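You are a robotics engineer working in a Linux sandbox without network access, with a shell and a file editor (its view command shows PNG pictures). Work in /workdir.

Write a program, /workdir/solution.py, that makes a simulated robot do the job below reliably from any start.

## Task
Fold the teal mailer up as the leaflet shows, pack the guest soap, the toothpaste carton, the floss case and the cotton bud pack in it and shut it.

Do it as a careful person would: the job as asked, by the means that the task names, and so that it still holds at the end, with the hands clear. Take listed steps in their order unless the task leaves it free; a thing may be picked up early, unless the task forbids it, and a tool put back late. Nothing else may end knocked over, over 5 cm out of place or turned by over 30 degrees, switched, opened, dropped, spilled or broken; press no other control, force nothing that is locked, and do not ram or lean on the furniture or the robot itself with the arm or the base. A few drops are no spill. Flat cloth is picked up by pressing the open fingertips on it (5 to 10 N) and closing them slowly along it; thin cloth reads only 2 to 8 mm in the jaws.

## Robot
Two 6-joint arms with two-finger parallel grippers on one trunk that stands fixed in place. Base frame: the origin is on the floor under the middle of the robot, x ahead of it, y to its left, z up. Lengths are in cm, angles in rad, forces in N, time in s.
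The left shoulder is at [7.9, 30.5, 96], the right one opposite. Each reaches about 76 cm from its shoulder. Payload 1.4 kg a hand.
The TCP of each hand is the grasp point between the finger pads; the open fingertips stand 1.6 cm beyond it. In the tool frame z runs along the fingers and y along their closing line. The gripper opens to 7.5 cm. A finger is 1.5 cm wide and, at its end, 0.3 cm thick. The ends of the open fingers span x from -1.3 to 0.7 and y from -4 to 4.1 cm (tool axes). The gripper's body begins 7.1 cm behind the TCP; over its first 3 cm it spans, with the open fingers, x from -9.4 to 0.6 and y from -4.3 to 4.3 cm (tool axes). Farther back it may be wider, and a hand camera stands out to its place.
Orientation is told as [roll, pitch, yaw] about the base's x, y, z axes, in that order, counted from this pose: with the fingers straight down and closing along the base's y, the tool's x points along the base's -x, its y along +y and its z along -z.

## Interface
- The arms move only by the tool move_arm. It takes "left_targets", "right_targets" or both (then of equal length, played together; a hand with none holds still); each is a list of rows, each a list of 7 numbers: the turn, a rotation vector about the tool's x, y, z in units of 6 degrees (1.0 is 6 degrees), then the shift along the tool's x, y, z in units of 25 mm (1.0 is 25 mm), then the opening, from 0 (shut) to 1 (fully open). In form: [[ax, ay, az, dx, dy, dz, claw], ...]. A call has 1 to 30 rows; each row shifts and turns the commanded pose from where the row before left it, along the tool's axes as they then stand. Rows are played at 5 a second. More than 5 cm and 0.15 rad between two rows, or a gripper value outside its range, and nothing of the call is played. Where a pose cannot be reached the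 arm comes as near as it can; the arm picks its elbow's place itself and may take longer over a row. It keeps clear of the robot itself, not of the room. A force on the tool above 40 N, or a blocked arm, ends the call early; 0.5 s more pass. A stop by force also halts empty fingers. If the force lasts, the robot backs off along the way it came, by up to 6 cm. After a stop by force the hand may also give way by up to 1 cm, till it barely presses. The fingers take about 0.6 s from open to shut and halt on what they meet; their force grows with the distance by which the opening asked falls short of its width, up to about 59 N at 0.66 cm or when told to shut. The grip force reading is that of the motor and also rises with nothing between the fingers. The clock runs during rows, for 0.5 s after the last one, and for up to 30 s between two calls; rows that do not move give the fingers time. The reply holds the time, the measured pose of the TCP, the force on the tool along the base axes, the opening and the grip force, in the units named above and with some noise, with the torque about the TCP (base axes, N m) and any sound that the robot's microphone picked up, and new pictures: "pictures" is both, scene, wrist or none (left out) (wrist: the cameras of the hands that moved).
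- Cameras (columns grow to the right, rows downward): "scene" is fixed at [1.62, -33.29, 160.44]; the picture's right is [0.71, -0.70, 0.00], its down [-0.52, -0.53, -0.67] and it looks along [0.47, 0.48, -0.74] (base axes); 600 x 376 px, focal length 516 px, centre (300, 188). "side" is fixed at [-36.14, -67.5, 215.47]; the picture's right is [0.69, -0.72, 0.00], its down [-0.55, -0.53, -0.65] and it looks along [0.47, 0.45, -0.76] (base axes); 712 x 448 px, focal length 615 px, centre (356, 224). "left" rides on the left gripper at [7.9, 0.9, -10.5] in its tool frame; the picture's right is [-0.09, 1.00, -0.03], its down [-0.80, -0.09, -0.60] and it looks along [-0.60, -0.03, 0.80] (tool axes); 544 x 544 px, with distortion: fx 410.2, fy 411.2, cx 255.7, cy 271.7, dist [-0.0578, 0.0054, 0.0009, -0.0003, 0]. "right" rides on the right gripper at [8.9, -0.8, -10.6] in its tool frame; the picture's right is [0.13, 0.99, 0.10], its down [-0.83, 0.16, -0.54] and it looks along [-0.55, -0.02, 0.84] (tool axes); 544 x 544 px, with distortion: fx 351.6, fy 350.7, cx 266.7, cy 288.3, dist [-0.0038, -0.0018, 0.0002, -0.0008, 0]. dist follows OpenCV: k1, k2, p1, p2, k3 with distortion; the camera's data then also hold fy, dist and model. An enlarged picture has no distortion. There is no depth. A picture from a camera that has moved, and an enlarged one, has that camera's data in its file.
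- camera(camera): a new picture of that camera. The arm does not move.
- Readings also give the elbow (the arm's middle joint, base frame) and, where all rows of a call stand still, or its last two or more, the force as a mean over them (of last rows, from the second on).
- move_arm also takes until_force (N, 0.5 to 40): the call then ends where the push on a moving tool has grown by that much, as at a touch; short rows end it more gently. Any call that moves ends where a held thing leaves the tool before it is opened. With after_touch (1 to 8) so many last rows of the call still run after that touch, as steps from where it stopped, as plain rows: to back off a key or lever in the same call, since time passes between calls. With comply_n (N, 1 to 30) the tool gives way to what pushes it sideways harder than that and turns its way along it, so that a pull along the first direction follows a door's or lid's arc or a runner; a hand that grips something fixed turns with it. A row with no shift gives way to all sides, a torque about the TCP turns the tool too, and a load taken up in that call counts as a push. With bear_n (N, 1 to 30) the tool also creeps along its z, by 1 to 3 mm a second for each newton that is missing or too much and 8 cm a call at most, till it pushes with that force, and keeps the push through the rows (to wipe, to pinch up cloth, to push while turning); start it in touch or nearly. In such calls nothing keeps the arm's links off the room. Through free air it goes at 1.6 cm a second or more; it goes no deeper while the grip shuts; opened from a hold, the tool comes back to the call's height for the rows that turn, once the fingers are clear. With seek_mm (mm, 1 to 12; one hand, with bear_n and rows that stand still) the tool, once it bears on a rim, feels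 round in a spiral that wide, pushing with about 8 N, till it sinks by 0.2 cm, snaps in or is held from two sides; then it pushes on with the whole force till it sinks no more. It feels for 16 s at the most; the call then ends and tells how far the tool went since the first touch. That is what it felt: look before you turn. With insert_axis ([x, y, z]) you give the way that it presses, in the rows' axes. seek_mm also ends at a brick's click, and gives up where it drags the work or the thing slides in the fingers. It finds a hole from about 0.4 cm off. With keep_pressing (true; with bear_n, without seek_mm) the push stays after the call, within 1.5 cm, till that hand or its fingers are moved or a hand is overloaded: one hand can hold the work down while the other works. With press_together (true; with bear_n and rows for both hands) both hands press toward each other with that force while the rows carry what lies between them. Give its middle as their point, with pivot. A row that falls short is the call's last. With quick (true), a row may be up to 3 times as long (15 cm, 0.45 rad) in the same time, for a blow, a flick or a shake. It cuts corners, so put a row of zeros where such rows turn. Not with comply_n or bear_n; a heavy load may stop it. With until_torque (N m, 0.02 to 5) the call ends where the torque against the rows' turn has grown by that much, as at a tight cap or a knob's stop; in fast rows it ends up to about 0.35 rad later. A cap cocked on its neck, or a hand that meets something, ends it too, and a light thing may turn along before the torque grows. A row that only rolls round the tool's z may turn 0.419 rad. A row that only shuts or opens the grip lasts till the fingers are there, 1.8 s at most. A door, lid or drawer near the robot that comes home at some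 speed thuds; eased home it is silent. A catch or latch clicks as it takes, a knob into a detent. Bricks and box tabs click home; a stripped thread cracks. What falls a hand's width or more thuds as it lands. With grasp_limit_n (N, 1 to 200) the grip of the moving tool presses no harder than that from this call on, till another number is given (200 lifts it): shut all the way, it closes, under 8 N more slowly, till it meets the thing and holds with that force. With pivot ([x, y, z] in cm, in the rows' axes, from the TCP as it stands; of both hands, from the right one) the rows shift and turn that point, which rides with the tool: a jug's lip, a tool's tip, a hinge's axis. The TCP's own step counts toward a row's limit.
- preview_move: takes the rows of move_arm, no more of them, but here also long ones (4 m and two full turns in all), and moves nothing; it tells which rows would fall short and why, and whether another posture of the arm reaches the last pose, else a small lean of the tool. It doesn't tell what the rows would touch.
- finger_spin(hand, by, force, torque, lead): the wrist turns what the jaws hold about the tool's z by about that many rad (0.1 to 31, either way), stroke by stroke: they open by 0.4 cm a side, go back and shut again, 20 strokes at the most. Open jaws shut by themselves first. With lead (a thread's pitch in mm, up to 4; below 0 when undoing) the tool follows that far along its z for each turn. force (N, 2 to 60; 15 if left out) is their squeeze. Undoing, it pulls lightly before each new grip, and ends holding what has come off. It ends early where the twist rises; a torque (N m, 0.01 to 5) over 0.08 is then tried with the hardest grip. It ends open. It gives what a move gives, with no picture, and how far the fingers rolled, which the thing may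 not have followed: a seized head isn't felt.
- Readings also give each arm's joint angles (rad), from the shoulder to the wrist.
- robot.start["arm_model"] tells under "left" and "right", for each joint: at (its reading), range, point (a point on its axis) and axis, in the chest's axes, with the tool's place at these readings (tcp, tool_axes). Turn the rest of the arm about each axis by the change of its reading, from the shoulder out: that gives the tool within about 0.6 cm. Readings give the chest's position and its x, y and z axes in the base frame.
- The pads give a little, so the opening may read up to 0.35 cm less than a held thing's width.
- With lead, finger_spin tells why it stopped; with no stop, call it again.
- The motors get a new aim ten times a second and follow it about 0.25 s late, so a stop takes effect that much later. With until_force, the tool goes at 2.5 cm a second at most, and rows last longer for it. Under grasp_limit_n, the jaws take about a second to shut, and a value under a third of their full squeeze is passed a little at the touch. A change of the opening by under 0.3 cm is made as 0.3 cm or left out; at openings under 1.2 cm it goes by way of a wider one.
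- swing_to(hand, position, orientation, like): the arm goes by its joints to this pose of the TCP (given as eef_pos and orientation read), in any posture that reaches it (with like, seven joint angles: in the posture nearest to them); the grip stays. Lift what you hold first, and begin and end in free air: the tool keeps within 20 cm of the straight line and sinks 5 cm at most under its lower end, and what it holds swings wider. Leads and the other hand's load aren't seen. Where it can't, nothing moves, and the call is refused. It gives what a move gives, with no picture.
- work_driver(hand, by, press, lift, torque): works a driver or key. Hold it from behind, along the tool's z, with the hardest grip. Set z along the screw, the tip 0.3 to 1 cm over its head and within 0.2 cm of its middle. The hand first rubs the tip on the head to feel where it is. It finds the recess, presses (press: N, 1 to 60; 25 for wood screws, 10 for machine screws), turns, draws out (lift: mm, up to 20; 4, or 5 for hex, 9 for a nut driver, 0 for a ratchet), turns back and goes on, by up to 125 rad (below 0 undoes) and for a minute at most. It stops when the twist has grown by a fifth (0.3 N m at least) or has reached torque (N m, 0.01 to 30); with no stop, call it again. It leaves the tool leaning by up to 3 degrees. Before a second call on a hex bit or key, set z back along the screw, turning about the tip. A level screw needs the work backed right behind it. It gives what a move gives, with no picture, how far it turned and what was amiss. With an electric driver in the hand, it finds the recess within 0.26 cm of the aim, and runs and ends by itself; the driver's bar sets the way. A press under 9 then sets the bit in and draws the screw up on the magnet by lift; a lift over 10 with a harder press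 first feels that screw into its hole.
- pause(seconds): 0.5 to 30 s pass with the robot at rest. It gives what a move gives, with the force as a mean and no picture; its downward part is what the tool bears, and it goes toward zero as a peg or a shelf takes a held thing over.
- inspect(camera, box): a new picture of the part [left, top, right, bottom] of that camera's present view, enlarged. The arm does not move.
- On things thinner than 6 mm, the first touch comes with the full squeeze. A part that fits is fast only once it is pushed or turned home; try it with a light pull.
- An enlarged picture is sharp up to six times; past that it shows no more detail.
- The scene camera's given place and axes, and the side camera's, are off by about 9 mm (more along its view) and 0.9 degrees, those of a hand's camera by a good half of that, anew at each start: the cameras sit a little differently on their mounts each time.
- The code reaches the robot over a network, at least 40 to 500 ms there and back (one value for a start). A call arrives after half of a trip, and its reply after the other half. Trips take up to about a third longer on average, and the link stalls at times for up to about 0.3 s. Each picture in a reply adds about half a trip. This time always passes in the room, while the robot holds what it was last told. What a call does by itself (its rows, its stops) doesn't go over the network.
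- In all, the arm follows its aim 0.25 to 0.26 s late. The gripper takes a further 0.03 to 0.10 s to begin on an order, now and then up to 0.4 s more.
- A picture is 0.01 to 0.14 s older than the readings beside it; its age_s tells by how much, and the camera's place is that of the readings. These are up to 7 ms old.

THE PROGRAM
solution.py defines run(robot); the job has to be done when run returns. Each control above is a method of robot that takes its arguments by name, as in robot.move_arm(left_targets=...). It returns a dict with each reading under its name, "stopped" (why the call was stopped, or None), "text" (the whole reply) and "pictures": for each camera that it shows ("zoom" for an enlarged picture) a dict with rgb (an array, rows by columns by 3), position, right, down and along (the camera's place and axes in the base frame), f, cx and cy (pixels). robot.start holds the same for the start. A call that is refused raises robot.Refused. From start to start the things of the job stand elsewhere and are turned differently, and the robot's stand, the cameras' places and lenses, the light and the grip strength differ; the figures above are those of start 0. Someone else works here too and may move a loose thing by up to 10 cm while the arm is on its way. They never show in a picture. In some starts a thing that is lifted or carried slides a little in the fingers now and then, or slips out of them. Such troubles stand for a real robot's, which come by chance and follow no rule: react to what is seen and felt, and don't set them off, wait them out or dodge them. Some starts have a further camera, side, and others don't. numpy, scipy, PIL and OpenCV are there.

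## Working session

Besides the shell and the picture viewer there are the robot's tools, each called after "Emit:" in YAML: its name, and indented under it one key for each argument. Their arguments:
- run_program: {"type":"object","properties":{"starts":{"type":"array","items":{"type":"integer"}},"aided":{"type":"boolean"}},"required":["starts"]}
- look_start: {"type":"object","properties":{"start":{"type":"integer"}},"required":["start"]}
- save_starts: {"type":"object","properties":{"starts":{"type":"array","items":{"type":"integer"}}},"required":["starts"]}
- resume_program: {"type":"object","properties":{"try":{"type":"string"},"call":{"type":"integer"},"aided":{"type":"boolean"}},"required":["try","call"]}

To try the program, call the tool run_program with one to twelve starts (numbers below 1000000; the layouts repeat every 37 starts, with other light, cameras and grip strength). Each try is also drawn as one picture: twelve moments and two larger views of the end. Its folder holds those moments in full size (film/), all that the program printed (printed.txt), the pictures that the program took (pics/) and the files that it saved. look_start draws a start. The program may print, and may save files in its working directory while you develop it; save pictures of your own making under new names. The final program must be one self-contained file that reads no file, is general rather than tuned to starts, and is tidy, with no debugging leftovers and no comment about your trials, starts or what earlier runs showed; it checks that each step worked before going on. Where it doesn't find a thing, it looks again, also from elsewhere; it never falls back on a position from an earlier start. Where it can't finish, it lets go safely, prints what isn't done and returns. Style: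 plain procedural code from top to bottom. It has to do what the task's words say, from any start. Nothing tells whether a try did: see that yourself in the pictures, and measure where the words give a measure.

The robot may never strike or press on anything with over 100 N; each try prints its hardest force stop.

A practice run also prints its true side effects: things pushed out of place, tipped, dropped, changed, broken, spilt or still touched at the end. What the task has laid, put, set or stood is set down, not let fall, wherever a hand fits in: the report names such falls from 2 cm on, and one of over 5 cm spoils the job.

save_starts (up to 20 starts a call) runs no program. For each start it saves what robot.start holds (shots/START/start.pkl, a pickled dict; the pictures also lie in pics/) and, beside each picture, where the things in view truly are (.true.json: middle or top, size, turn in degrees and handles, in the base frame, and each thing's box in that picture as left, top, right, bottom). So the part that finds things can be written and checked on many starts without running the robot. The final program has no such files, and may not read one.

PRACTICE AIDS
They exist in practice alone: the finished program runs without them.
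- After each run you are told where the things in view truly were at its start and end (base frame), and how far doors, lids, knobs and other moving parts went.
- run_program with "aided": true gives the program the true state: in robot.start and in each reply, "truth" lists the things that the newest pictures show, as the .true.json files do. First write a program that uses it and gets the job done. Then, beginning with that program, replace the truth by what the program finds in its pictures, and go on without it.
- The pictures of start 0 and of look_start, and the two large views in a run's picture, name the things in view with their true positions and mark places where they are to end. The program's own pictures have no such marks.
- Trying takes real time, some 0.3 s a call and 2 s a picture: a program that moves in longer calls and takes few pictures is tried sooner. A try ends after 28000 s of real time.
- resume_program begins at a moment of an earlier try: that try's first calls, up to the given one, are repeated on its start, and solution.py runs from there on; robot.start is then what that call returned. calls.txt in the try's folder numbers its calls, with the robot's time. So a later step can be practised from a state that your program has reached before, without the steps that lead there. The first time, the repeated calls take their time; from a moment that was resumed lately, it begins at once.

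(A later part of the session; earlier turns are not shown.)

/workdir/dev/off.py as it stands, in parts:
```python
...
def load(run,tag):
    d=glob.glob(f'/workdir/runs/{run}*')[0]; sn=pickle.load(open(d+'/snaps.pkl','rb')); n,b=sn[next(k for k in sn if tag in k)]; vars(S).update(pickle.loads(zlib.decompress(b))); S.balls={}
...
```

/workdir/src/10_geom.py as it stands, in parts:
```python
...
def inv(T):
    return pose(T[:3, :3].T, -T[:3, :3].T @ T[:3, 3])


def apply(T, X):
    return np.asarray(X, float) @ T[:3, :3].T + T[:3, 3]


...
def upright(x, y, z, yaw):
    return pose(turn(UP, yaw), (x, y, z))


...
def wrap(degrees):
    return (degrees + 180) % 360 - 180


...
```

```bash
cd /workdir && cat src/72_handle.py src/83_pack.py
```

```text
# ---------------------------------------------------------------- handling the things

GENTLE = 8  # N of grip on a light carton


def thing_gap(balls, name):
    """How far the nearest of some balls is from a thing."""
    size = np.array(THINGS[name])
    beside = np.abs(apply(inv(S.things[name]), balls[:, :3]) - size * UP / 2) - size / 2
    return (np.linalg.norm(np.maximum(beside, 0), axis=1) - balls[:, 3]).min()


def opening_for(hand, name, T):
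    """The widest useful opening with which a hand can come to a pose over a thing, or None."""
    if not fits(hand, T @ pose(p=(0, 0, -6))) or not fits(hand, shifted(T, 2 * UP)) or not fits(hand, T):
        return None
    q = posture(hand, T)[0]
    for slack in (2.6, 1.8, 1.1):
        opening = (THINGS[name][1] + slack) / 7.5
        balls = arm_balls(hand, q, opening)
        if (not S.latched or gaps(hand, q, opening)[0] > 0.1) and all(thing_gap(balls, n) > 0.1 * slack for n in S.things if n != name):
            return opening
    return None


def grip_on(name, lean, tilt=0, share=0.0):
    """A tool pose in a thing's frame that takes it across its breadth, by a share of its length behind its middle."""
    length, breadth, _ = THINGS[name]
    place = (-share * length, 0, 0.45 + 0.6 * breadth * abs(math.sin(math.radians(tilt))))
    return placed(turn((1, 0, 0), tilt) @ tool(place, 0, lean, 0)[:3, :3], place)


def face_grip(hand, name, grip):
    """Turn a thing's frame to that of its like sides from which a hand can take it with a grip; tell whether there is one."""
    T, bearing = S.things[name], from_shoulder(hand, S.things[name][:3, 3])[1]
    for angle in sorted(range(0, 360, symmetry(name)), key=lambda a: abs(wrap(yaw_of(T) + a - bearing))):
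        if opening_for(hand, name, T @ upright(0, 0, 0, angle) @ grip):
            S.things[name] = T @ upright(0, 0, 0, angle)
            return True
    return False


def symmetry(name):
    return 90 if THINGS[name][0] == THINGS[name][1] else 180


def sight_thing(hand, name):
    """Look at a thing from close by; tell whether it still lies where it was."""
    before, view = S.things[name], take_view(hand)
    hide_behind_walls(view, before[:3, 3])
    T = spot_thing([view], name, search_area() * np.interp(distances_from(before[:3, 3]), (3, 13, 15), (1, 0.6, 0)))
    if T is None:
        withdraw(hand, 6)
        find_things([name])
        return False
    turned = math.remainder(yaw_of(T) - yaw_of(before), symmetry(name))
    S.things[name] = upright(*T[:3, 3], yaw_of(before) + turned)
    return np.linalg.norm(T[:3, 3] - before[:3, 3]) < 1.0 and abs(turned) < 12


def find_again(name):
    hand = nearest_hands(name)[0]
    park(other(hand))
    set_grip(hand, 1.0, grasp_limit_n=200)
    stand_over(hand, S.things[name][:3, 3], 32)
    sight_thing(hand, name)


def pick(hand, name, grip):
    """Take a thing with a grip; tell whether the hand has it."""
    opening = opening_for(hand, name, S.things[name] @ grip)
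    park(other(hand))
    reach(hand, S.things[name] @ grip @ pose(p=(0, 0, -5.5)), opening, 0)
    if not sight_thing(hand, name) or not fits(hand, S.things[name] @ grip):
        return False
    T = S.things[name] @ grip
    go(hand, T @ pose(p=(0, 0, -4)), T, pace=1.0, rest=1)
    settle(hand, T, 0.3, 1)
    set_grip(hand, 0.0, grasp_limit_n=GENTLE)
    if min(abs(width(hand) + 0.1 - size) for size in THINGS[name][1:]) > 0.5:
        let_go(hand, opening, 7)
        sight_thing(hand, name)
        return False
    seat = inv(where(hand)) @ S.things[name]
    grip = inv(pose(inv(grip)[:3, :3], seat[:3, 3] * (1, 0, 1) + inv(grip)[:3, 3] * (0, 1, 0)))
    S.held = SimpleNamespace(hand=hand, name=name, grip=grip, width=width(hand))
    return True


def still_held():
    return width(S.held.hand) > S.held.width - 0.7


def bring(*poses, pace=1.5):
    """Move the held thing through some poses, and check that it is still in the fingers."""
    go(S.held.hand, *[T @ S.held.grip for T in poses], pace=pace, rest=1)
    if not still_held():
        raise Failed(f"the {S.held.name} has slipped from the fingers")


def within_reach(hand, T):
    """A tool pose, moved toward the middle of the hand's range as far as is needed."""
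    radius, bearing = from_shoulder(hand, T[:3, 3])
    return next((P for P in (shifted(T, d * heading(bearing)) for d in np.linspace(0, 30 - radius, 20)) if posture(hand, P)[1] > 0.04), T)


def carry_to(goal):
    """Lift the held thing a little and carry it level to a pose."""
    hand, grip = S.held.hand, S.held.grip
    way = [true_pose(S.arm[hand], q) @ inv(grip) for q in np.linspace(S.arm[hand].aim_joints, posture(hand, goal @ grip)[0], 7)]
    way = [within_reach(hand, upright(*T[:2, 3], goal[2, 3], yaw_of(T)) @ grip) @ inv(grip) for T in way]
    bring(way[0], pace=1.0)
    bring(*way[1:], pace=2.5)


def note_release():
    T = where(S.held.hand) @ inv(S.held.grip)
    S.things[S.held.name], S.held = upright(*T[:2, 3], S.table, yaw_of(T)), None


def release(slack):
    hand, opening = S.held.hand, (S.held.width + 0.1 + slack) / 7.5
    note_release()
    set_grip(hand, opening)
    withdraw(hand, 7)


def lay_down(goal, height=3.5):
    carry_to(shifted(goal, height * UP))
    bring(shifted(goal, -0.1 * UP), pace=0.8)
    release(2.0)


def put_back():
    """Lay a thing that is still in the fingers where it was taken from."""
    try:
        if S.held:
            set_grip(S.held.hand, 0.0)
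            if still_held():
                lay_down(S.things[S.held.name], 9 if S.latched else 3.5)
    finally:
        if S.held:
            note_release()


def drag(hand, name, shift, hooked=False):
    """Slide a thing with the shut fingertips, pressed on it or hooked behind it; tell whether the hand could get there."""
    size, T, way = np.array(THINGS[name]), S.things[name], unit(shift)
    edge = (size / 2 / (np.abs(way @ T[:3, :3]) + 1e-6)).min()
    height, force = (0.6, way) if hooked else (size[2], 2 * way - 3.5 * UP)
    for behind in (edge + 2.4, edge + 1.4) if hooked else (edge - 0.8, 0, -0.6):
        place = T[:3, 3] - behind * way + height * UP
        radius, bearing = from_shoulder(hand, place)
        for leaning, facing in product(((np.interp(radius, (40, 68), (0, 50)), bearing), (20, 0), (30, 0)), (0, 90, -90)):
            path = [tool(p, bearing + facing, *leaning) for p in (place, place + shift)]
            if all(fits(hand, P, 0.0, (0 if S.latched else -9, 3, -9, -99, 1.2)) for P in path + [shifted(path[0], 2.5 * UP)]):
                reach(hand, shifted(path[0], 2.5 * UP), 0.0, 3)
                go(hand, bearing_on(hand, path[0], force * UP), bearing_on(hand, path[1], force), pace=0.6, rest=1)
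                go(hand, shifted(path[1], 2.5 * UP - hooked * way), pace=1)
                withdraw(hand, 5)
                unpin()
                S.things[name] = shifted(T, shift)
                find_again(name)
                return True
    return False


def draw_nearer(hand, name):
    """Slide a thing that cannot be gripped toward a hand's side of the table."""
    T = S.things[name]
    goal = unit((44, 33 * S.arm[hand].side, S.table) - T[:3, 3])
    square, lengthwise = (max((heading(yaw_of(T) + a) for a in angles), key=goal.dot) for angles in ((0, 90, 180, 270), (-30, 0, 30, 150, 180, 210)))
    park(other(hand))
    if not drag(hand, name, 8 * square, hooked=True) and not drag(hand, name, 7 * lengthwise):
        raise Failed(f"the {name} is out of reach")


def nearest_hands(name):
    return sorted(HANDS, key=lambda hand: from_shoulder(hand, S.things[name][:3, 3])[0])


def free_spot(hand, name, grip):
    """A pose beside the working area at which a hand can lay a thing down."""
    side = S.arm[hand].side
    taken = footprints(panel_hulls(S.box) + [corners_of(n, T, 1.5) for n, T in S.things.items() if n != name])
    room, spots = depth_within(S.top & ~taken), []
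    for x in range(32, 58, 2):
        for y in range(41, 58, 2):
            T = upright(x, y * side, S.table, 0)
            clear = on_map(room, np.vstack([corners_of(name, T), T[:3, 3]])).min()
            spots.append((min(clear, 3.5) - 0.04 * y - 0.02 * abs(x - 43), T))
    for _, T in sorted(spots, key=lambda s: -s[0])[:25]:
        if on_map(room, corners_of(name, T)).min() > 1 and fits(hand, T @ grip) and fits(hand, shifted(T, 4 * UP) @ grip):
            return T
    return None


def set_aside(name):
    """Lay a thing down beside the working area, where it is easy to take again; a way that failed twice is tried last."""
    ways = [(name, hand, lean, tilt, share) for tilt in (0, 9, -9) for hand in nearest_hands(name) for share in (0, 0.22) for lean in (20, 0, 35, 47, -20)]
    for way in sorted(ways, key=lambda way: S.tried.count(way) // 2):
        hand, grip = way[1], grip_on(name, *way[2:])
        goal = free_spot(hand, name, grip) if face_grip(hand, name, grip) else None
        if goal is not None:
            S.tried.append(way)
            if pick(hand, name, grip):
                lay_down(goal)
                sight_thing(hand, name)
            return
    draw_nearer(nearest_hands(name)[0], name)


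def is_aside(name):
    return np.abs(corners_of(name, S.things[name])[:, 1]).min() > 37.5


# ---------------------------------------------------------------- pushing the flat blank into place

WORK_X = 41.0  # how far ahead of the robot the mailer's floor is worked on
BLANK_MIDDLE = 5j  # its centre of friction; places on the table are complex numbers here
FRICTION_RADIUS = 15.0


def blank_pushes():
    """Pushes square to the blank's edge: their place and way, and the shift and turn that they give, in thirds."""
    place, out = BLANK[:, 0] + 1j * BLANK[:, 1], BLANK_OUT[:, 0] + 1j * BLANK_OUT[:, 1]
    beside = (place[None] - place[:, None]) / out[:, None]
    straight = np.all([(np.abs(beside - side) < 0.35).any(1) for side in (1.2j, -1.2j)], 0) & (np.abs(beside - 1.6).min(1) > 1.2)
    k, length = (grid.ravel() for grid in np.meshgrid(np.flatnonzero(straight)[::3], (1.5, 3, 5, 8, 12, 17, 23)))
    lever = (np.conj(place[k] - BLANK_MIDDLE) * -out[k]).imag + 1e-6
    pivot = BLANK_MIDDLE - 1j * out[k] * FRICTION_RADIUS ** 2 / lever
    turns = np.exp(1j * np.outer(np.sign(lever) * length / np.abs(place[k] - pivot), np.linspace(0, 1, 4)))
    return SimpleNamespace(place=place[k], way=-out[k], turns=turns, shifts=pivot[:, None] * (1 - turns))


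PUSHES = blank_pushes()


def misplacement(origin, turned):
    """How far a blank is from lying across the robot, either way round; 0 if near enough."""
    way = np.sign(turned.real)
    miss = origin - WORK_X + 7j * way
    return np.hypot(np.maximum(np.abs(miss.real) - 0.7, 0), np.maximum(np.abs(miss.imag) - 1.5, 0)) + 20 * np.maximum(np.abs(np.angle(way * turned)) - 0.04, 0)


def blank_place():
    return np.array([S.box[0, 3] + 1j * S.box[1, 3]]), np.array([S.box[0, 0] + 1j * S.box[1, 0]])


def plan_pushes():
    """The pushes with which good series of pushes begin, the best first."""
    def at_places(image, z):
        return on_map(image, np.stack([z.real, z.imag], -1))

    things = footprints([corners_of(name, T) for name, T in S.things.items()])
    room, standing = depth_within((S.top | (MAP_X < 56)) & (MAP_X > 13) & ~things), depth_within(S.top & ~things & (MAP_X > 29) & (MAP_X < 67))
    rim = (BLANK[:, 0] + 1j * BLANK[:, 1])[::5]
    origin, turned = blank_place()
    need, first, best = min(1.5, at_places(room, origin + turned * rim).min()), None, {}
    for depth in range(5):
        origins, turns = origin[:, None, None] + turned[:, None, None] * PUSHES.shifts, turned[:, None, None] * PUSHES.turns
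        finger = origins + turns * (PUSHES.place - PUSHES.way)[:, None]
        cost = misplacement(origins[..., -1], turns[..., -1]) + 999 * (at_places(standing, finger).min(-1) < 2)
        i, k = np.unravel_index(np.argsort(cost, None)[:2500], cost.shape)
        good = (at_places(room, origins[i, k, :, None] + turns[i, k, :, None] * rim).min((1, 2)) >= need) & (cost[i, k] < 999)
        i, k = i[good][:150], k[good][:150]
        origin, turned, first = origins[i, k, -1], turns[i, k, -1], k if first is None else first[i]
        for push, total in zip(first, cost[i, k] + 1.5 * depth):
            best[push] = min(best.get(push, np.inf), total)
    now = blank_place()
    return sorted(best, key=lambda k: best[k] + 0.15 * misplacement(now[0] + now[1] * PUSHES.shifts[k, -1], now[1] * PUSHES.turns[k, -1])[0])


def wedging(hand, T, way):
    """How much of the table's drag on sliding fingertips turns into pressing them down."""
    dragged, borne = (apply(bearing_on(hand, T, force), TIP)[2] - apply(T, TIP)[2] for force in (way, UP))
    return dragged / borne


def push_along(hand, path, ways):
    """Slide the shut fingertips on the table through some poses, pushing along some ways."""
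    down = min(2.5, 1.5 / (apply(bearing_on(hand, path[0], UP), TIP)[2] - S.table)) * UP
    reach(hand, shifted(path[0], 2.5 * UP), 0.0, 2)
    go(hand, bearing_on(hand, path[0], -down), pace=0.8, rest=1)
    path = [shifted(T, np.clip(tip_of(hand)[2] - S.table, -1, 2) * share * UP) for T, share in zip(path, (1, 1, 0.9, 0.8, 0.7))]
    go(hand, *[bearing_on(hand, T, 1.5 * way - down) for T, way in zip(path[1:], ways[1:])], pace=0.8, rest=1)
    for _ in range(3):
        short = (apply(path[-1], TIP) - tip_of(hand)) @ ways[-1]
        if short > 0.6:
            with suppress(Failed):
                go(hand, shifted(aimed(hand), min(short, 2) * ways[-1]), pace=0.6, rest=1)
    go(hand, shifted(where(hand), 0.5 * UP - 0.7 * ways[-1]), shifted(where(hand), 4 * UP), pace=1.2)


def push_blank():
    """Give the blank one push at its edge, if possible not where a push was in vain."""
    origin, turned = blank_place()
    plans = plan_pushes()
    fresh = [k for k in plans if all(worked or abs(PUSHES.place[k] - PUSHES.place[j]) > 6 for j, worked in S.pushes[-4:])]
    for k, wedge in [(k, 0.25) for k in fresh[:40]] + [(k, 0.45) for k in fresh + plans]:
        origins, turns = origin + turned * PUSHES.shifts[k], turned * PUSHES.turns[k]
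        ways, places = turns * PUSHES.way[k], origins + turns * (PUSHES.place[k] - 0.25 * PUSHES.way[k])
        ways, places = (np.c_[z.real, z.imag, np.full(5, height)]
                        for z, height in ((np.r_[ways[0], ways], 0), (np.r_[places[0] - 1.3 * ways[0], places], S.table)))
        for hand in sorted(HANDS, key=lambda h: from_shoulder(h, places[2])[0]):
            quarter = 90 * np.sign(wrap(from_shoulder(hand, places[2])[1] - bearing_of(ways[2])))
            path = [tool(place, bearing_of(way) + quarter, np.interp(radius, (42, 68), (0, 47)), bearing)
                    for place, way in zip(places, ways) for radius, bearing in [from_shoulder(hand, place)]]
            if all(fits(hand, T, 0.0) and fits(hand, shifted(T, 4 * UP), 0.0) and wedging(hand, T, way) < wedge for T, way in zip(path, ways)):
                S.pushes.append((k, False))
                push_along(hand, path, ways)
                before, S.box = S.box, upright(origins[-1].real, origins[-1].imag, S.box[2, 3], np.angle(turns[-1], deg=True))
                look(moved=7, by=[hand])
                S.pushes[-1] = k, np.linalg.norm(apply(S.box @ inv(before), places[1]) - places[1]) > 0.4 * np.linalg.norm(places[4] - places[1])
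                park(hand)
                return
    raise Failed("the flat mailer cannot be pushed into place")


def lies_straight():
    return misplacement(*blank_place())[0] < 0.8 + 0.25 * max(0, len(S.pushes) - 4)


# ---------------------------------------------------------------- packing

SLOTS = {"guest soap": (-4.2, 2.8), "toothpaste carton": (-2.8, -2.3), "floss case": (5.2, -2.2), "cotton bud pack": (3.8, 3.2)}
CLEAR_FLOOR = np.array([(-8.6, -4.9), (8.6, 6.4)])  # what the lid's wings and flap leave free


def overhang(name, T):
    """How far a thing at a pose reaches out of the clear floor, along the mailer's x and y."""
    corners = apply(inv(S.box), corners_of(name, T))[:, :2]
    return np.minimum(corners.min(0) - CLEAR_FLOOR[0], 0) + np.maximum(corners.max(0) - CLEAR_FLOOR[1], 0)


def is_packed(name):
    return np.abs(overhang(name, S.things[name])).max() <= 0.3 * min(3, S.tried.count(name))


def is_inside(name):
    return (np.abs(apply(inv(S.box), S.things[name][:3, 3])[:2]) < (10, 6)).all()


def free_slot(name):
    """Where in the mailer a thing is to lie: in its slot, else on free floor, else on the other things."""
    half = np.array(THINGS[name][:2]) / 2
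    others = [apply(inv(S.box), corners_of(n, T))[:, :2] for n, T in S.things.items() if n != name and is_inside(n)]

    def overlap(place):
        return sum(np.maximum(0, np.minimum(c.max(0), place + half) - np.maximum(c.min(0), place - half)).prod() for c in others)

    places = [np.array((x, y)) for x in np.linspace(half[0] - 7.9, 7.9 - half[0], 15) for y in np.linspace(half[1] - 4.2, 5 - half[1], 9)]
    best = min([np.array(SLOTS[name])] + places, key=lambda place: overlap(place) + 0.6 * np.linalg.norm(place - SLOTS[name]))
    return (*best, HALF) if overlap(best) < 6 else (*max(places, key=overlap), HALF + 2)


def slot_pose(hand, name):
    """The pose in which a hand sets a thing down: heading away from that hand's side,
    and tilted on its lower edge so that the fingers stay off the wall beside it."""
    place, half = free_slot(name), THINGS[name][1] / 2
    tilt = np.interp(place[1] + half, (2, 5), (0, 17)) + np.interp(place[1] - half, (-3.6, -2), (-6, 0))
    edge = np.array([0, -np.sign(tilt) * half, 0])
    return S.box @ pose(turn((1, 0, 0), tilt), edge + place) @ upright(*-edge, 90 - 90 * S.arm[hand].side)


def put_in(hand, name):
    slot = slot_pose(hand, name)
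    beside = upright(*at(-20 * S.arm[hand].side, 0, 3.5), yaw_of(slot))
    above = upright(*at((inv(S.box) @ slot)[0, 3], 0, 8.5), yaw_of(slot))
    carry_to(beside)
    bring(shifted(beside, 5 * UP), above, slot @ pose(p=(0, 0, 6)), slot @ pose(p=(0, 0, 2.8)), pace=2.0)
    settle(hand, slot @ pose(p=(0, 0, 2.8)) @ S.held.grip)
    bring(shifted(slot, -0.1 * UP), pace=0.5)
    settle(hand, slot @ S.held.grip, 0.3, 1)
    release(0.9)
    look(by=[hand])
    sight_thing(hand, name)


def pack(name):
    hand, grip = nearest_hands(name)[0], grip_on(name, 20)
    unpin()
    park(other(hand))
    look(by=[hand])
    if is_inside(name):
        shift = S.box[:3, :2] @ -overhang(name, S.things[name])
        S.tried.append(name)
        hold_rim(other(hand))
        if not drag(hand, name, shift + unit(shift)):
            raise Failed(f"the {name} lies in the way of the lid")
    elif abs(S.things[name][1, 3] - S.box[1, 3]) < 19 or not face_grip(hand, name, grip):
        set_aside(name)
    elif pick(hand, name, grip):
        put_in(hand, name)
```

```bash
cd /workdir && grep -n -A14 "raise the lid#1" runs/095_start86/log.txt | cut -c1-200;  grep -n -A45 "pack the .*#1" runs/095_start86/log.txt | cut -c1-200 | head -50; cat dev/pk.py; python3 dev/pk.py '095*' | cut -c1-260
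```

```text
31:== raise the lid#1: call 217 t=441.8
32-   look[224-225] sisc q0.54 at 40.5,8.2,-178 moved 0.1,-0.0,-0 err -0.0,-0.2,-0 front=7/8
33-   look[234-236] scsiri q0.51 at 40.5,8.2,-178 moved 0.0,0.1,-0 err -0.1,-0.2,-0 front=7/8 back=10/10 lid=1/0
34-== raise the lid#2: call 236 t=477.0
35-   look[243-246] riscsi q0.18 at 40.7,8.5,-178 moved -0.2,-0.3,0 err 0.1,0.2,0 front=6/8 back=69/45 flap=75/69
36-== fold the back wall#1: call 246 t=499.0
37-   pressed to 148 r 5.1
38-   look[268-271] risisc q0.50 at 40.5,8.4,-178 moved 0.2,0.0,-0 err -0.1,0.1,-0 front=6/8 back=19/19 lid=-1 RbackE=-0/0 LbackE=-1/0
39-== fold the back wall#2: call 271 t=559.2
40-   pressed to 148 r 6.1
41-   look[292-295] risisc q0.57 at 41.0,9.8,-178 moved -0.5,-1.4,1 err -0.1,-0.1,0 front=6/8 back=78/78 lid=-14/-14 RbackE=-1/-1 LbackE=-1
42-== fold the back wall#3: call 295 t=622.1
43-   pressed to 150 r 5.5
44-   look[320-323] risisc q0.56 at 41.0,9.8,-178 moved 0.0,-0.0,-0 err -0.1,-0.1,0 front=6/8 back=84/84 lid=-21/-22 RbackE=-14/-14 LbackE=-14
45-== fold the front wall#1: call 323 t=681.8
80:== pack the guest soap#1: call 557 t=1174.8
81-   look[561-564] riscsi q0.53 at 43.1,0.9,-84 moved 0.0,-0.1,-0 err -0.2,0.2,-0 Rrim=90/94 Rinner=90/86
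82-   sight[566] True soap 42.1,-40.9,0 err 0.1,-0.5,-0
83-   look[578-581] riscsi q0.49 at 43.5,0.9,-84 moved 0.0,0.4,-0 err -0.1,-0.0,-0 Rrim=90/94 Rinner=90/86
84-   sight[582] True soap 45.6,5.5,95 err 0.3,-0.0,-1
85:== pack the toothpaste carton#1: call 582 t=1222.1
86-   look[584-587] lescsi q0.49 at 43.5,0.9,-84 moved -0.0,0.0,0 err -0.1,0.0,-0 Rrim=90/94
87-   sight[589] True carton 55.9,40.9,0 err 0.3,0.5,-0
88-   look[600-603] lescsi q0.49 at 43.8,0.8,-84 moved 0.1,0.3,0 err -0.1,0.0,-0 
89-   sight[604] True carton 41.6,3.5,-84 err 0.0,-0.1,0
90:== pack the floss case#1: call 604 t=1268.2
91-   look[606-609] riscsi q0.49 at 43.7,0.9,-84 moved -0.1,-0.1,-0 err -0.1,0.1,-0 Rinner=90/86
92-   sight[612] True case 54.2,-40.8,2
93-   look[624-627] riscsi q0.49 at 43.6,0.9,-85 moved 0.1,-0.1,-1 err -0.1,0.2,-0 Rinner=90/86
94-   sight[628] True case 42.8,-4.2,94 err 0.2,0.2,-0
95:== pack the cotton bud pack#1: call 628 t=1319.9
96-   look[630-633] lescsi q0.49 at 43.8,0.8,-85 moved 0.1,0.1,-0 err -0.0,0.1,-0 
97-   sight[635] True bud 42.2,41.2,0 err 0.3,0.4,0
98-   look[647-650] lescsi q0.48 at 44.0,0.8,-85 moved 0.0,0.2,1 err -0.1,0.1,0 
99-   sight[651] True bud 47.9,-2.7,-82 err 0.3,-0.1,1
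100-== fold the right wing#1: call 651 t=1367.7
101-   look[657-660] riscsi q0.45 at 42.0,0.2,-89 moved -0.2,1.0,1 err -0.1,0.2,-0 Rinner=91/86
102-   look[667-668] risi q0.46 at 42.2,0.3,-89 moved -0.1,0.3,0 err 0.2,0.3,-0 lid=-26 Rwing=95/96
103-== fold the left wing#1: call 668 t=1404.2
104-   look[678-681] lesisc q0.47 at 42.0,-0.0,-90 moved 0.0,1.0,-0 err -0.1,-0.0,-0 Rinner=91/86
105-   look[688-690] sclesi q0.50 at 42.1,-0.1,-90 moved 0.0,0.2,0 err 0.1,-0.1,-0 lid=-26 Rinner=91/86 Lwing=96/95
106-== crease the lid#1: call 690 t=1455.2
107-   look[698-699] sisc q0.46 at 42.0,0.3,-90 moved -0.4,-0.2,0 err -0.2,0.3,-0 
108-   look[707-709] siscri q0.46 at 42.1,0.1,-90 moved 0.2,0.1,-0 err -0.1,0.1,-0 lid=50/50
109-== tuck the flap in#1: call 709 t=1504.4
110-   peek[713] lead ([41.1, 0.0, 73.6], -90.0, 0) flap=78 lid=52
111-   peek[717] lead ([41.1, 0.0, 73.6], -90.0, 0) flap=84 lid=58
112-   peek[721] lead ([41.1, 0.0, 73.6], -90.0, 0) flap=108 lid=62
113-   peek[725] lead ([41.1, 0.0, 73.6], -90.0, 0) flap=116 lid=70
114-   peek[729] lead ([41.1, 0.0, 73.6], -90.0, 0) flap=114 lid=71
115-   peek[733] lead ([41.1, 0.0, 73.6], -90.0, 0) flap=102 lid=71
116-   peek[737] lead ([41.1, 0.0, 73.6], -90.0, 0) flap=106 lid=70
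117-   look[739-742] riscsi q0.37 at 42.2,-0.1,-90 moved 0.2,0.1,0 err 0.1,-0.1,-0 lid=70/70 flap=89/103
118-== shut the lid#1: call 742 t=1546.6
119-   look[752-755] risisc q0.51 at 42.1,-0.0,-90 moved -0.0,-0.1,0 err -0.1,-0.0,-0 lid=90/91 flap=86/89 Rinner=91/86 Rwing=90/95
"""pk.py GLOB: true and seen places of packed things in the mailer's frame"""
exec(open('/workdir/dev/cs.py').read().split("\nif __name")[0])
for d in sorted(glob.glob(f'/workdir/runs/{sys.argv[1]}')):
    L=pickle.load(open(d+'/log.pkl','rb')); sn=pickle.load(open(d+'/snaps.pkl','rb'))
    k=[k for k in sn if 'wing' in k]
    if not k: continue
    n=sn[k[0]][0]; tr={}
    for e in L:
        if e['n']<=n: tr|={x['name']:x for x in e['reply'].get('truth') or []}
    vars(S).update(pickle.loads(zlib.decompress(sn[k[0]][1]))); m=tr['teal mailer']; B=upright(*m['centre'],m['yaw']); out=[]
    for name in SLOTS:
        x=tr[name]; p=apply(inv(B),x['centre']); kk=[k for k in sn if 'pack the '+name in k][-1]; st=pickle.loads(zlib.decompress(sn[kk][1]))
        out.append(f"{name.split()[1]}{'L' if st['things'][name][1,3]>0 else 'R'} {np.round(p[:2]-SLOTS[name],1)}{'^' if p[2]>1.6 else ''} {math.remainder(x['yaw']-m['yaw'],90):.0f} e{np.round(apply(inv(S.box),S.things[name][:3,3])[:2]-p[:2],1)}")
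    print(d.split('start')[1],' | '.join(out))
75 soapL [-0.2 -0.2] 1 e[0.1 0.1] | cartonR [-0.   0.3] 0 e[0.1 0.3] | caseR [-0.4 -0. ] 6 e[0.2 0.6] | budL [-0.2 -0. ] 0 e[0.2 0.5]
76 soapL [0.  0.1] 1 e[-0.1 -0.1] | cartonL [0.2 0.4] 2 e[-0.1 -0.1] | caseR [-0.3  0.2] 0 e[0.1 0.4] | budR [0.2 0.1] 1 e[-0.   0.2]
77 soapL [-0.2 -0. ] 2 e[ 0.2 -0. ] | cartonR [-0.2  0.3] -1 e[-0.1  0.3] | caseR [-0.5 -0.2] 6 e[0.1 0.9] | budL [-0.2 -0. ] 1 e[0.3 0.4]
78 soapL [-0.3  0.3] 1 e[ 0.  -0.2] | cartonL [-0.   0.6] 2 e[0.1 0.1] | caseR [-0.4 -0.2] -3 e[-0.3  0.8] | budR [-0.3  0.1] -1 e[-0.1  0.1]
79 soapL [0.2 0.1] 0 e[-0.1  0. ] | cartonL [-0.   0.5] 1 e[-0.   0.1] | caseR [-0.2 -0.5] -1 e[0.  1.2] | budR [ 0.4 -0.2] -1 e[0.1 0. ]
81 soapL [0.2 0.1] -1 e[-0.  -0.1] | cartonL [-0.2  0.4] 1 e[0.2 0. ] | caseR [-0.2 -0.1] 1 e[-0.   0.7] | budR [ 0.2 -0. ] 0 e[-0.   0.3]
82 soapR [0.1 0.1] 0 e[-0.1 -0.3] | cartonL [-0.1  0.3] 0 e[0.1 0. ] | caseL [ 0.4 -0.1] -1 e[-0.   0.8] | budR [ 0.1 -0. ] 0 e[-0.   0.2]
84 soapL [-0.2 -0.3] 1 e[0.1 0.2] | cartonR [-0.3  0.1] -2 e[0.2 0.2] | caseR [-0.5 -0.1] 2 e[0.2 0.7] | budL [-0.2 -0.1] 0 e[0.2 0.4]
85 soapR [0.2 0. ] 0 e[-0.1  0. ] | cartonL [0.6 0.3] 1 e[-0.2  0.4] | caseR [ 0.1 -0.2] 3 e[-0.1  0.9] | budL [ 0.3 -0. ] -1 e[0.1 0.6]
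86 soapR [-0.2 -0.2] 1 e[0. 0.] | cartonL [-0.2  0.2] 1 e[0.2 0.2] | caseR [-0.1 -0.1] 5 e[-0.2  1. ] | budL [-0.2 -0. ] 2 e[0.2 0.4]
87 soapL [-0.2  0.1] 2 e[-0.  -0.3] | cartonR [0.1 0.5] -1 e[-0.3  0.1] | caseR [-0.1  0. ] 3 e[-0.2  0.5] | budL [0. 0.] 0 e[0.2 0.2]
```

```bash
cd /workdir && cat src/84_lid.py; cat > dev/th.py <<'E'
"""th.py RUN name from: true pose of a thing in the mailer's frame when it changes"""
exec(open('/workdir/dev/off.py').read())
L=pickle.load(open(sorted(glob.glob(f'/workdir/runs/{sys.argv[1]}*'))[-1]+'/log.pkl','rb')); last=None; tr={}
for e in L:
    t={x['name']:x for x in e['reply'].get('truth') or []}; tr|=t
    if e['n']>=int(sys.argv[3]) and sys.argv[2] in t:
        m=tr['teal mailer']; x=t[sys.argv[2]]; p=apply(inv(upright(*m['centre'],m['yaw'])),x['centre'])
        if last is None or np.linalg.norm(p-last)>0.25 or e['n']%10==0: print(e['n'],e['by'][-40:],p.round(1),wrap(x['yaw']-m['yaw']),x.get('tilt'),x.get('size')); last=p
E
python3 dev/th.py 095_start86 'floss case' 604; grep -n "THINGS =" -A3 src/66_things.py
```

```text
# ---------------------------------------------------------------- the lid

def hold_front(hand):
    """Take the front wall, slide the mailer to the working pose and hold it down there."""
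    side = S.arm[hand].side
    grip = inv(S.box) @ placed(stance(side, 0, 20, 0), at(-3 * side, -5.9, 2.6))
    reach(hand, S.box @ grip, 0.35, 6)
    set_grip(hand, 0.0, grasp_limit_n=50)
    S.box = work_pose()
    go(hand, shifted(S.box @ grip, 0.3 * UP), S.box @ grip, pace=0.7, rest=1)
    go(hand, bearing_on(hand, S.box @ grip, -12 * UP), pace=0.7, rest=1)
    S.pin = SimpleNamespace(hand=hand, pose=S.box @ grip, force=0)
    look(moved=2, by=[other(hand)])


def fold_wing(hand):
    unpin()
    park(hand)
    hold_front(other(hand))
    name, side = hand + " wing", -S.arm[hand].side
    angle, lid = S.angles[name], S.angles["lid"]

    def hinge(a):  # the lid gives way, too; the push begins near its crease so that it gives less than the wing
        return hinge_of(name, np.interp(a, (40, 100), (17.0, 17.8)), lid=lid + np.interp(a, (0, 12, 25, 60, 90, 150), (0, 18, 18, 12, 4, -12)))

    def axes(a):
        return stance(side, *[np.interp(a, (40, 165), pair) for pair in ((135, 60), (60, 60), (180, 133))])

    def aim(a, share):
        return pushing(hand, hinge(a), axes(a), a, np.interp(a, (20, 70), (3.8, 4.4)), share, -0.6)

    reach(hand, placed(axes(angle), spot(hinge_of(name, 17.4), angle, 3.8, -2.2)), 0.0, 3)
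    go(hand, aim(angle - 5, 0), *[aim(a, 1.1) for a in span(angle, 178)], pace=0.7, rest=4)
    go(hand, *[aim(a, 0) for a in span(178, 62)], pace=1.2)
    withdraw(hand, 5)
    look({name: 94, "lid": lid})


def crease_lid(hand):
    hold_rim(other(hand))
    side, hinge, angle = -S.arm[hand].side, hinge_of("lid"), S.angles["lid"]

    def axes(a):
        return stance(side, *[np.interp(a, (-20, 60), pair) for pair in ((160, 165), (55, 35), (165, 140))])

    reach(hand, placed(axes(angle), spot(hinge, angle, 9.5, -2.2)), 0.0, 4)
    go(hand, *[pushing(hand, hinge, axes(a), a, 9.5, 1.1) for a in span(angle, 80)], pace=1.2, rest=1)
    call("pause", seconds=10)
    go(hand, *[pushing(hand, hinge, axes(a), a, 9.5, 0) for a in span(80, 25)], pace=1.5)
    withdraw(hand, 5)
    look({"lid": 47})


def straddle(hand, on_lid, in_front):
    """Pose and opening of a hand with its fingertips at two places."""
    y = unit(on_lid - in_front) * S.arm[hand].side
    x = turn(y, -30) @ (-S.arm[hand].side * S.box[:3, 0])
    return placed(np.c_[x, y, cross(x, y)], (on_lid + in_front) / 2), min(1.0, np.linalg.norm(on_lid - in_front) / 7.5)


def lid_and_flap(lid, flap, inside=-0.2):
    return spot(hinge_of("lid"), lid, 7.9, inside - 0.1), spot(hinge_of("flap", lid=lid), flap, 3.5, inside)


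def tuck_flap(hand):
    """Curl the flap under with a pinch, lead it in behind the front wall and follow the lid down with one fingertip."""
    hold_rim(other(hand))
    lid, flap = S.angles["lid"], S.angles["flap"]
    reach(hand, *straddle(hand, *lid_and_flap(lid, flap, -1.0)), 3)
    for angles in ((lid, flap), (lid + 2, 92), (max(lid + 3, 52), 114), (63, 114), (70, 109)):
        lead(hand, *straddle(hand, *lid_and_flap(*angles)))
    for lid, height in ((71, 7.2), (87, 5.2)):
        lead(hand, *straddle(hand, lid_and_flap(lid, 90)[0], at(0, -7.3, height)))
    withdraw(hand, 5)
    look({"lid": 85, "flap": 92}, by=[hand])


def press_lid(hand):
    hold_rim(other(hand))
    side, hinge, angle = -S.arm[hand].side, hinge_of("lid"), S.angles["lid"]
    R = stance(side, 170, 25, 130)
    reach(hand, placed(R, spot(hinge, angle, 10.2, -2)), 0.0, 3)
    go(hand, *[pushing(hand, hinge, R, a, 10.2, 1.5) for a in span(angle, 90)], pushing(hand, hinge, R, 90, 10.2, 6), pace=0.7, rest=1)
    call("pause", seconds=20)
    go(hand, *[pushing(hand, hinge, R, a, 10.2, 0) for a in (92, 75)], pace=0.7)
    withdraw(hand, 5)
    unpin()
    S.angles["lid"] = 90
    park(other(hand))
    look({"lid": 90, "flap": 90}, by=[hand])
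    if S.angles["lid"] > 87:
        S.latched.add("lid")


604 >sight_thing>sight_thing>take_view>shoot [42.1  5.9  0.7] -94.0 0 [4.2, 4.2, 1.7]
616 ack_things>pack>put_in>carry_to>bring>go [20.  -0.1  3.7] -1.0 1 [4.2, 4.2, 1.7]
617 pack_things>pack>put_in>bring>go [ 5.2 -1.2  4.2] -1.0 6 [4.2, 4.2, 1.7]
618 pack_things>pack>put_in>settle>go [ 5.2 -1.9  3.5] -1.0 6 [4.2, 4.2, 1.7]
619 pack_things>pack>put_in>settle>go [ 5.3 -2.1  3.7] -1.0 7 [4.2, 4.2, 1.7]
620 pack_things>pack>put_in>bring>go [ 5.  -1.4  1.4] -1.0 5 [4.2, 4.2, 1.7]
622 pack_things>pack>put_in>release>set_grip [ 5.  -1.5  1. ] 0.0 0 [4.2, 4.2, 1.7]
630 _things>pack>look>look>stand_over>travel [ 5.  -1.6  1. ] -1.0 0 [4.2, 4.2, 1.7]
640 pack_things>pack>put_in>bring>go [ 5.  -1.6  1. ] -1.0 0 [4.2, 4.2, 1.7]
645 pack_things>pack>put_in>release>set_grip [ 5.2 -2.1  1. ] 2.0 0 [4.2, 4.2, 1.7]
650 k>put_in>look>look>mailer_view>take_view [ 5.1 -2.3  1. ] 5.0 0 [4.2, 4.2, 1.7]
660 ld_front>look>look>mailer_view>take_view [ 5.2 -2.3  1. ] 5.0 0 [4.2, 4.2, 1.7]
670 shut>fold_wing>unpin>let_go>set_grip [ 5.2 -2.4  1. ] 5.0 0 [4.2, 4.2, 1.7]
675 shut>fold_wing>hold_front>set_grip [ 4.9 -4.4  2.4] -4.0 83 [4.2, 4.2, 1.7]
680 ld_front>look>look>mailer_view>take_view [ 4.9 -4.5  2.4] -5.0 84 [4.2, 4.2, 1.7]
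690 old_wing>look>look>mailer_view>take_view [ 4.9 -4.5  2.3] -5.0 85 [4.2, 4.2, 1.7]
692 e_lid>hold_rim>pin>unpin>let_go>set_grip [ 5.  -3.8  2.4] -12.0 76 [4.2, 4.2, 1.7]
693 id>hold_rim>pin>unpin>let_go>withdraw>go [ 4.9 -4.3  2.3] -12.0 90 [4.2, 4.2, 1.7]
700 shut>crease_lid>reach>travel [ 4.9 -4.3  2.3] -12.0 90 [4.2, 4.2, 1.7]
710 shut>tuck_flap>reach>travel [ 4.8 -4.3  2.3] -11.0 90 [4.2, 4.2, 1.7]
720 shut>tuck_flap>lead>lead>settle>go [ 4.9 -4.3  2.3] -11.0 90 [4.2, 4.2, 1.7]
730 shut>tuck_flap>lead>lead>go [ 4.9 -4.3  2.3] -11.0 90 [4.2, 4.2, 1.7]
735 shut>tuck_flap>lead>lead>settle>go [ 4.9 -4.   2.3] -11.0 90 [4.2, 4.2, 1.7]
740 ap>look>look>mailer_view>take_view>shoot [ 4.9 -4.   2.3] -10.0 90 [4.2, 4.2, 1.7]
750 shut>press_lid>unpin>withdraw>go [ 4.9 -4.   2.3] -10.0 90 [4.2, 4.2, 1.7]
760 stand_back>let_go>set_grip [ 4.9 -4.   2.3] -10.0 90 [4.2, 4.2, 1.7]
3:THINGS = {"guest soap": (6.6, 4.4, 2.0), "cotton bud pack": (7.8, 3.6, 1.8),
4-          "toothpaste carton": (9.6, 2.6, 2.0), "floss case": (4.2, 4.2, 1.7)}
5-MAP_CORNER, MAP_SIZE, MAP_CELL = np.array([10.0, -70.0]), (160, 280), 0.5
6-MAP_X, MAP_Y = MAP_CORNER[:, None, None] + MAP_CELL * np.indices(MAP_SIZE)
```

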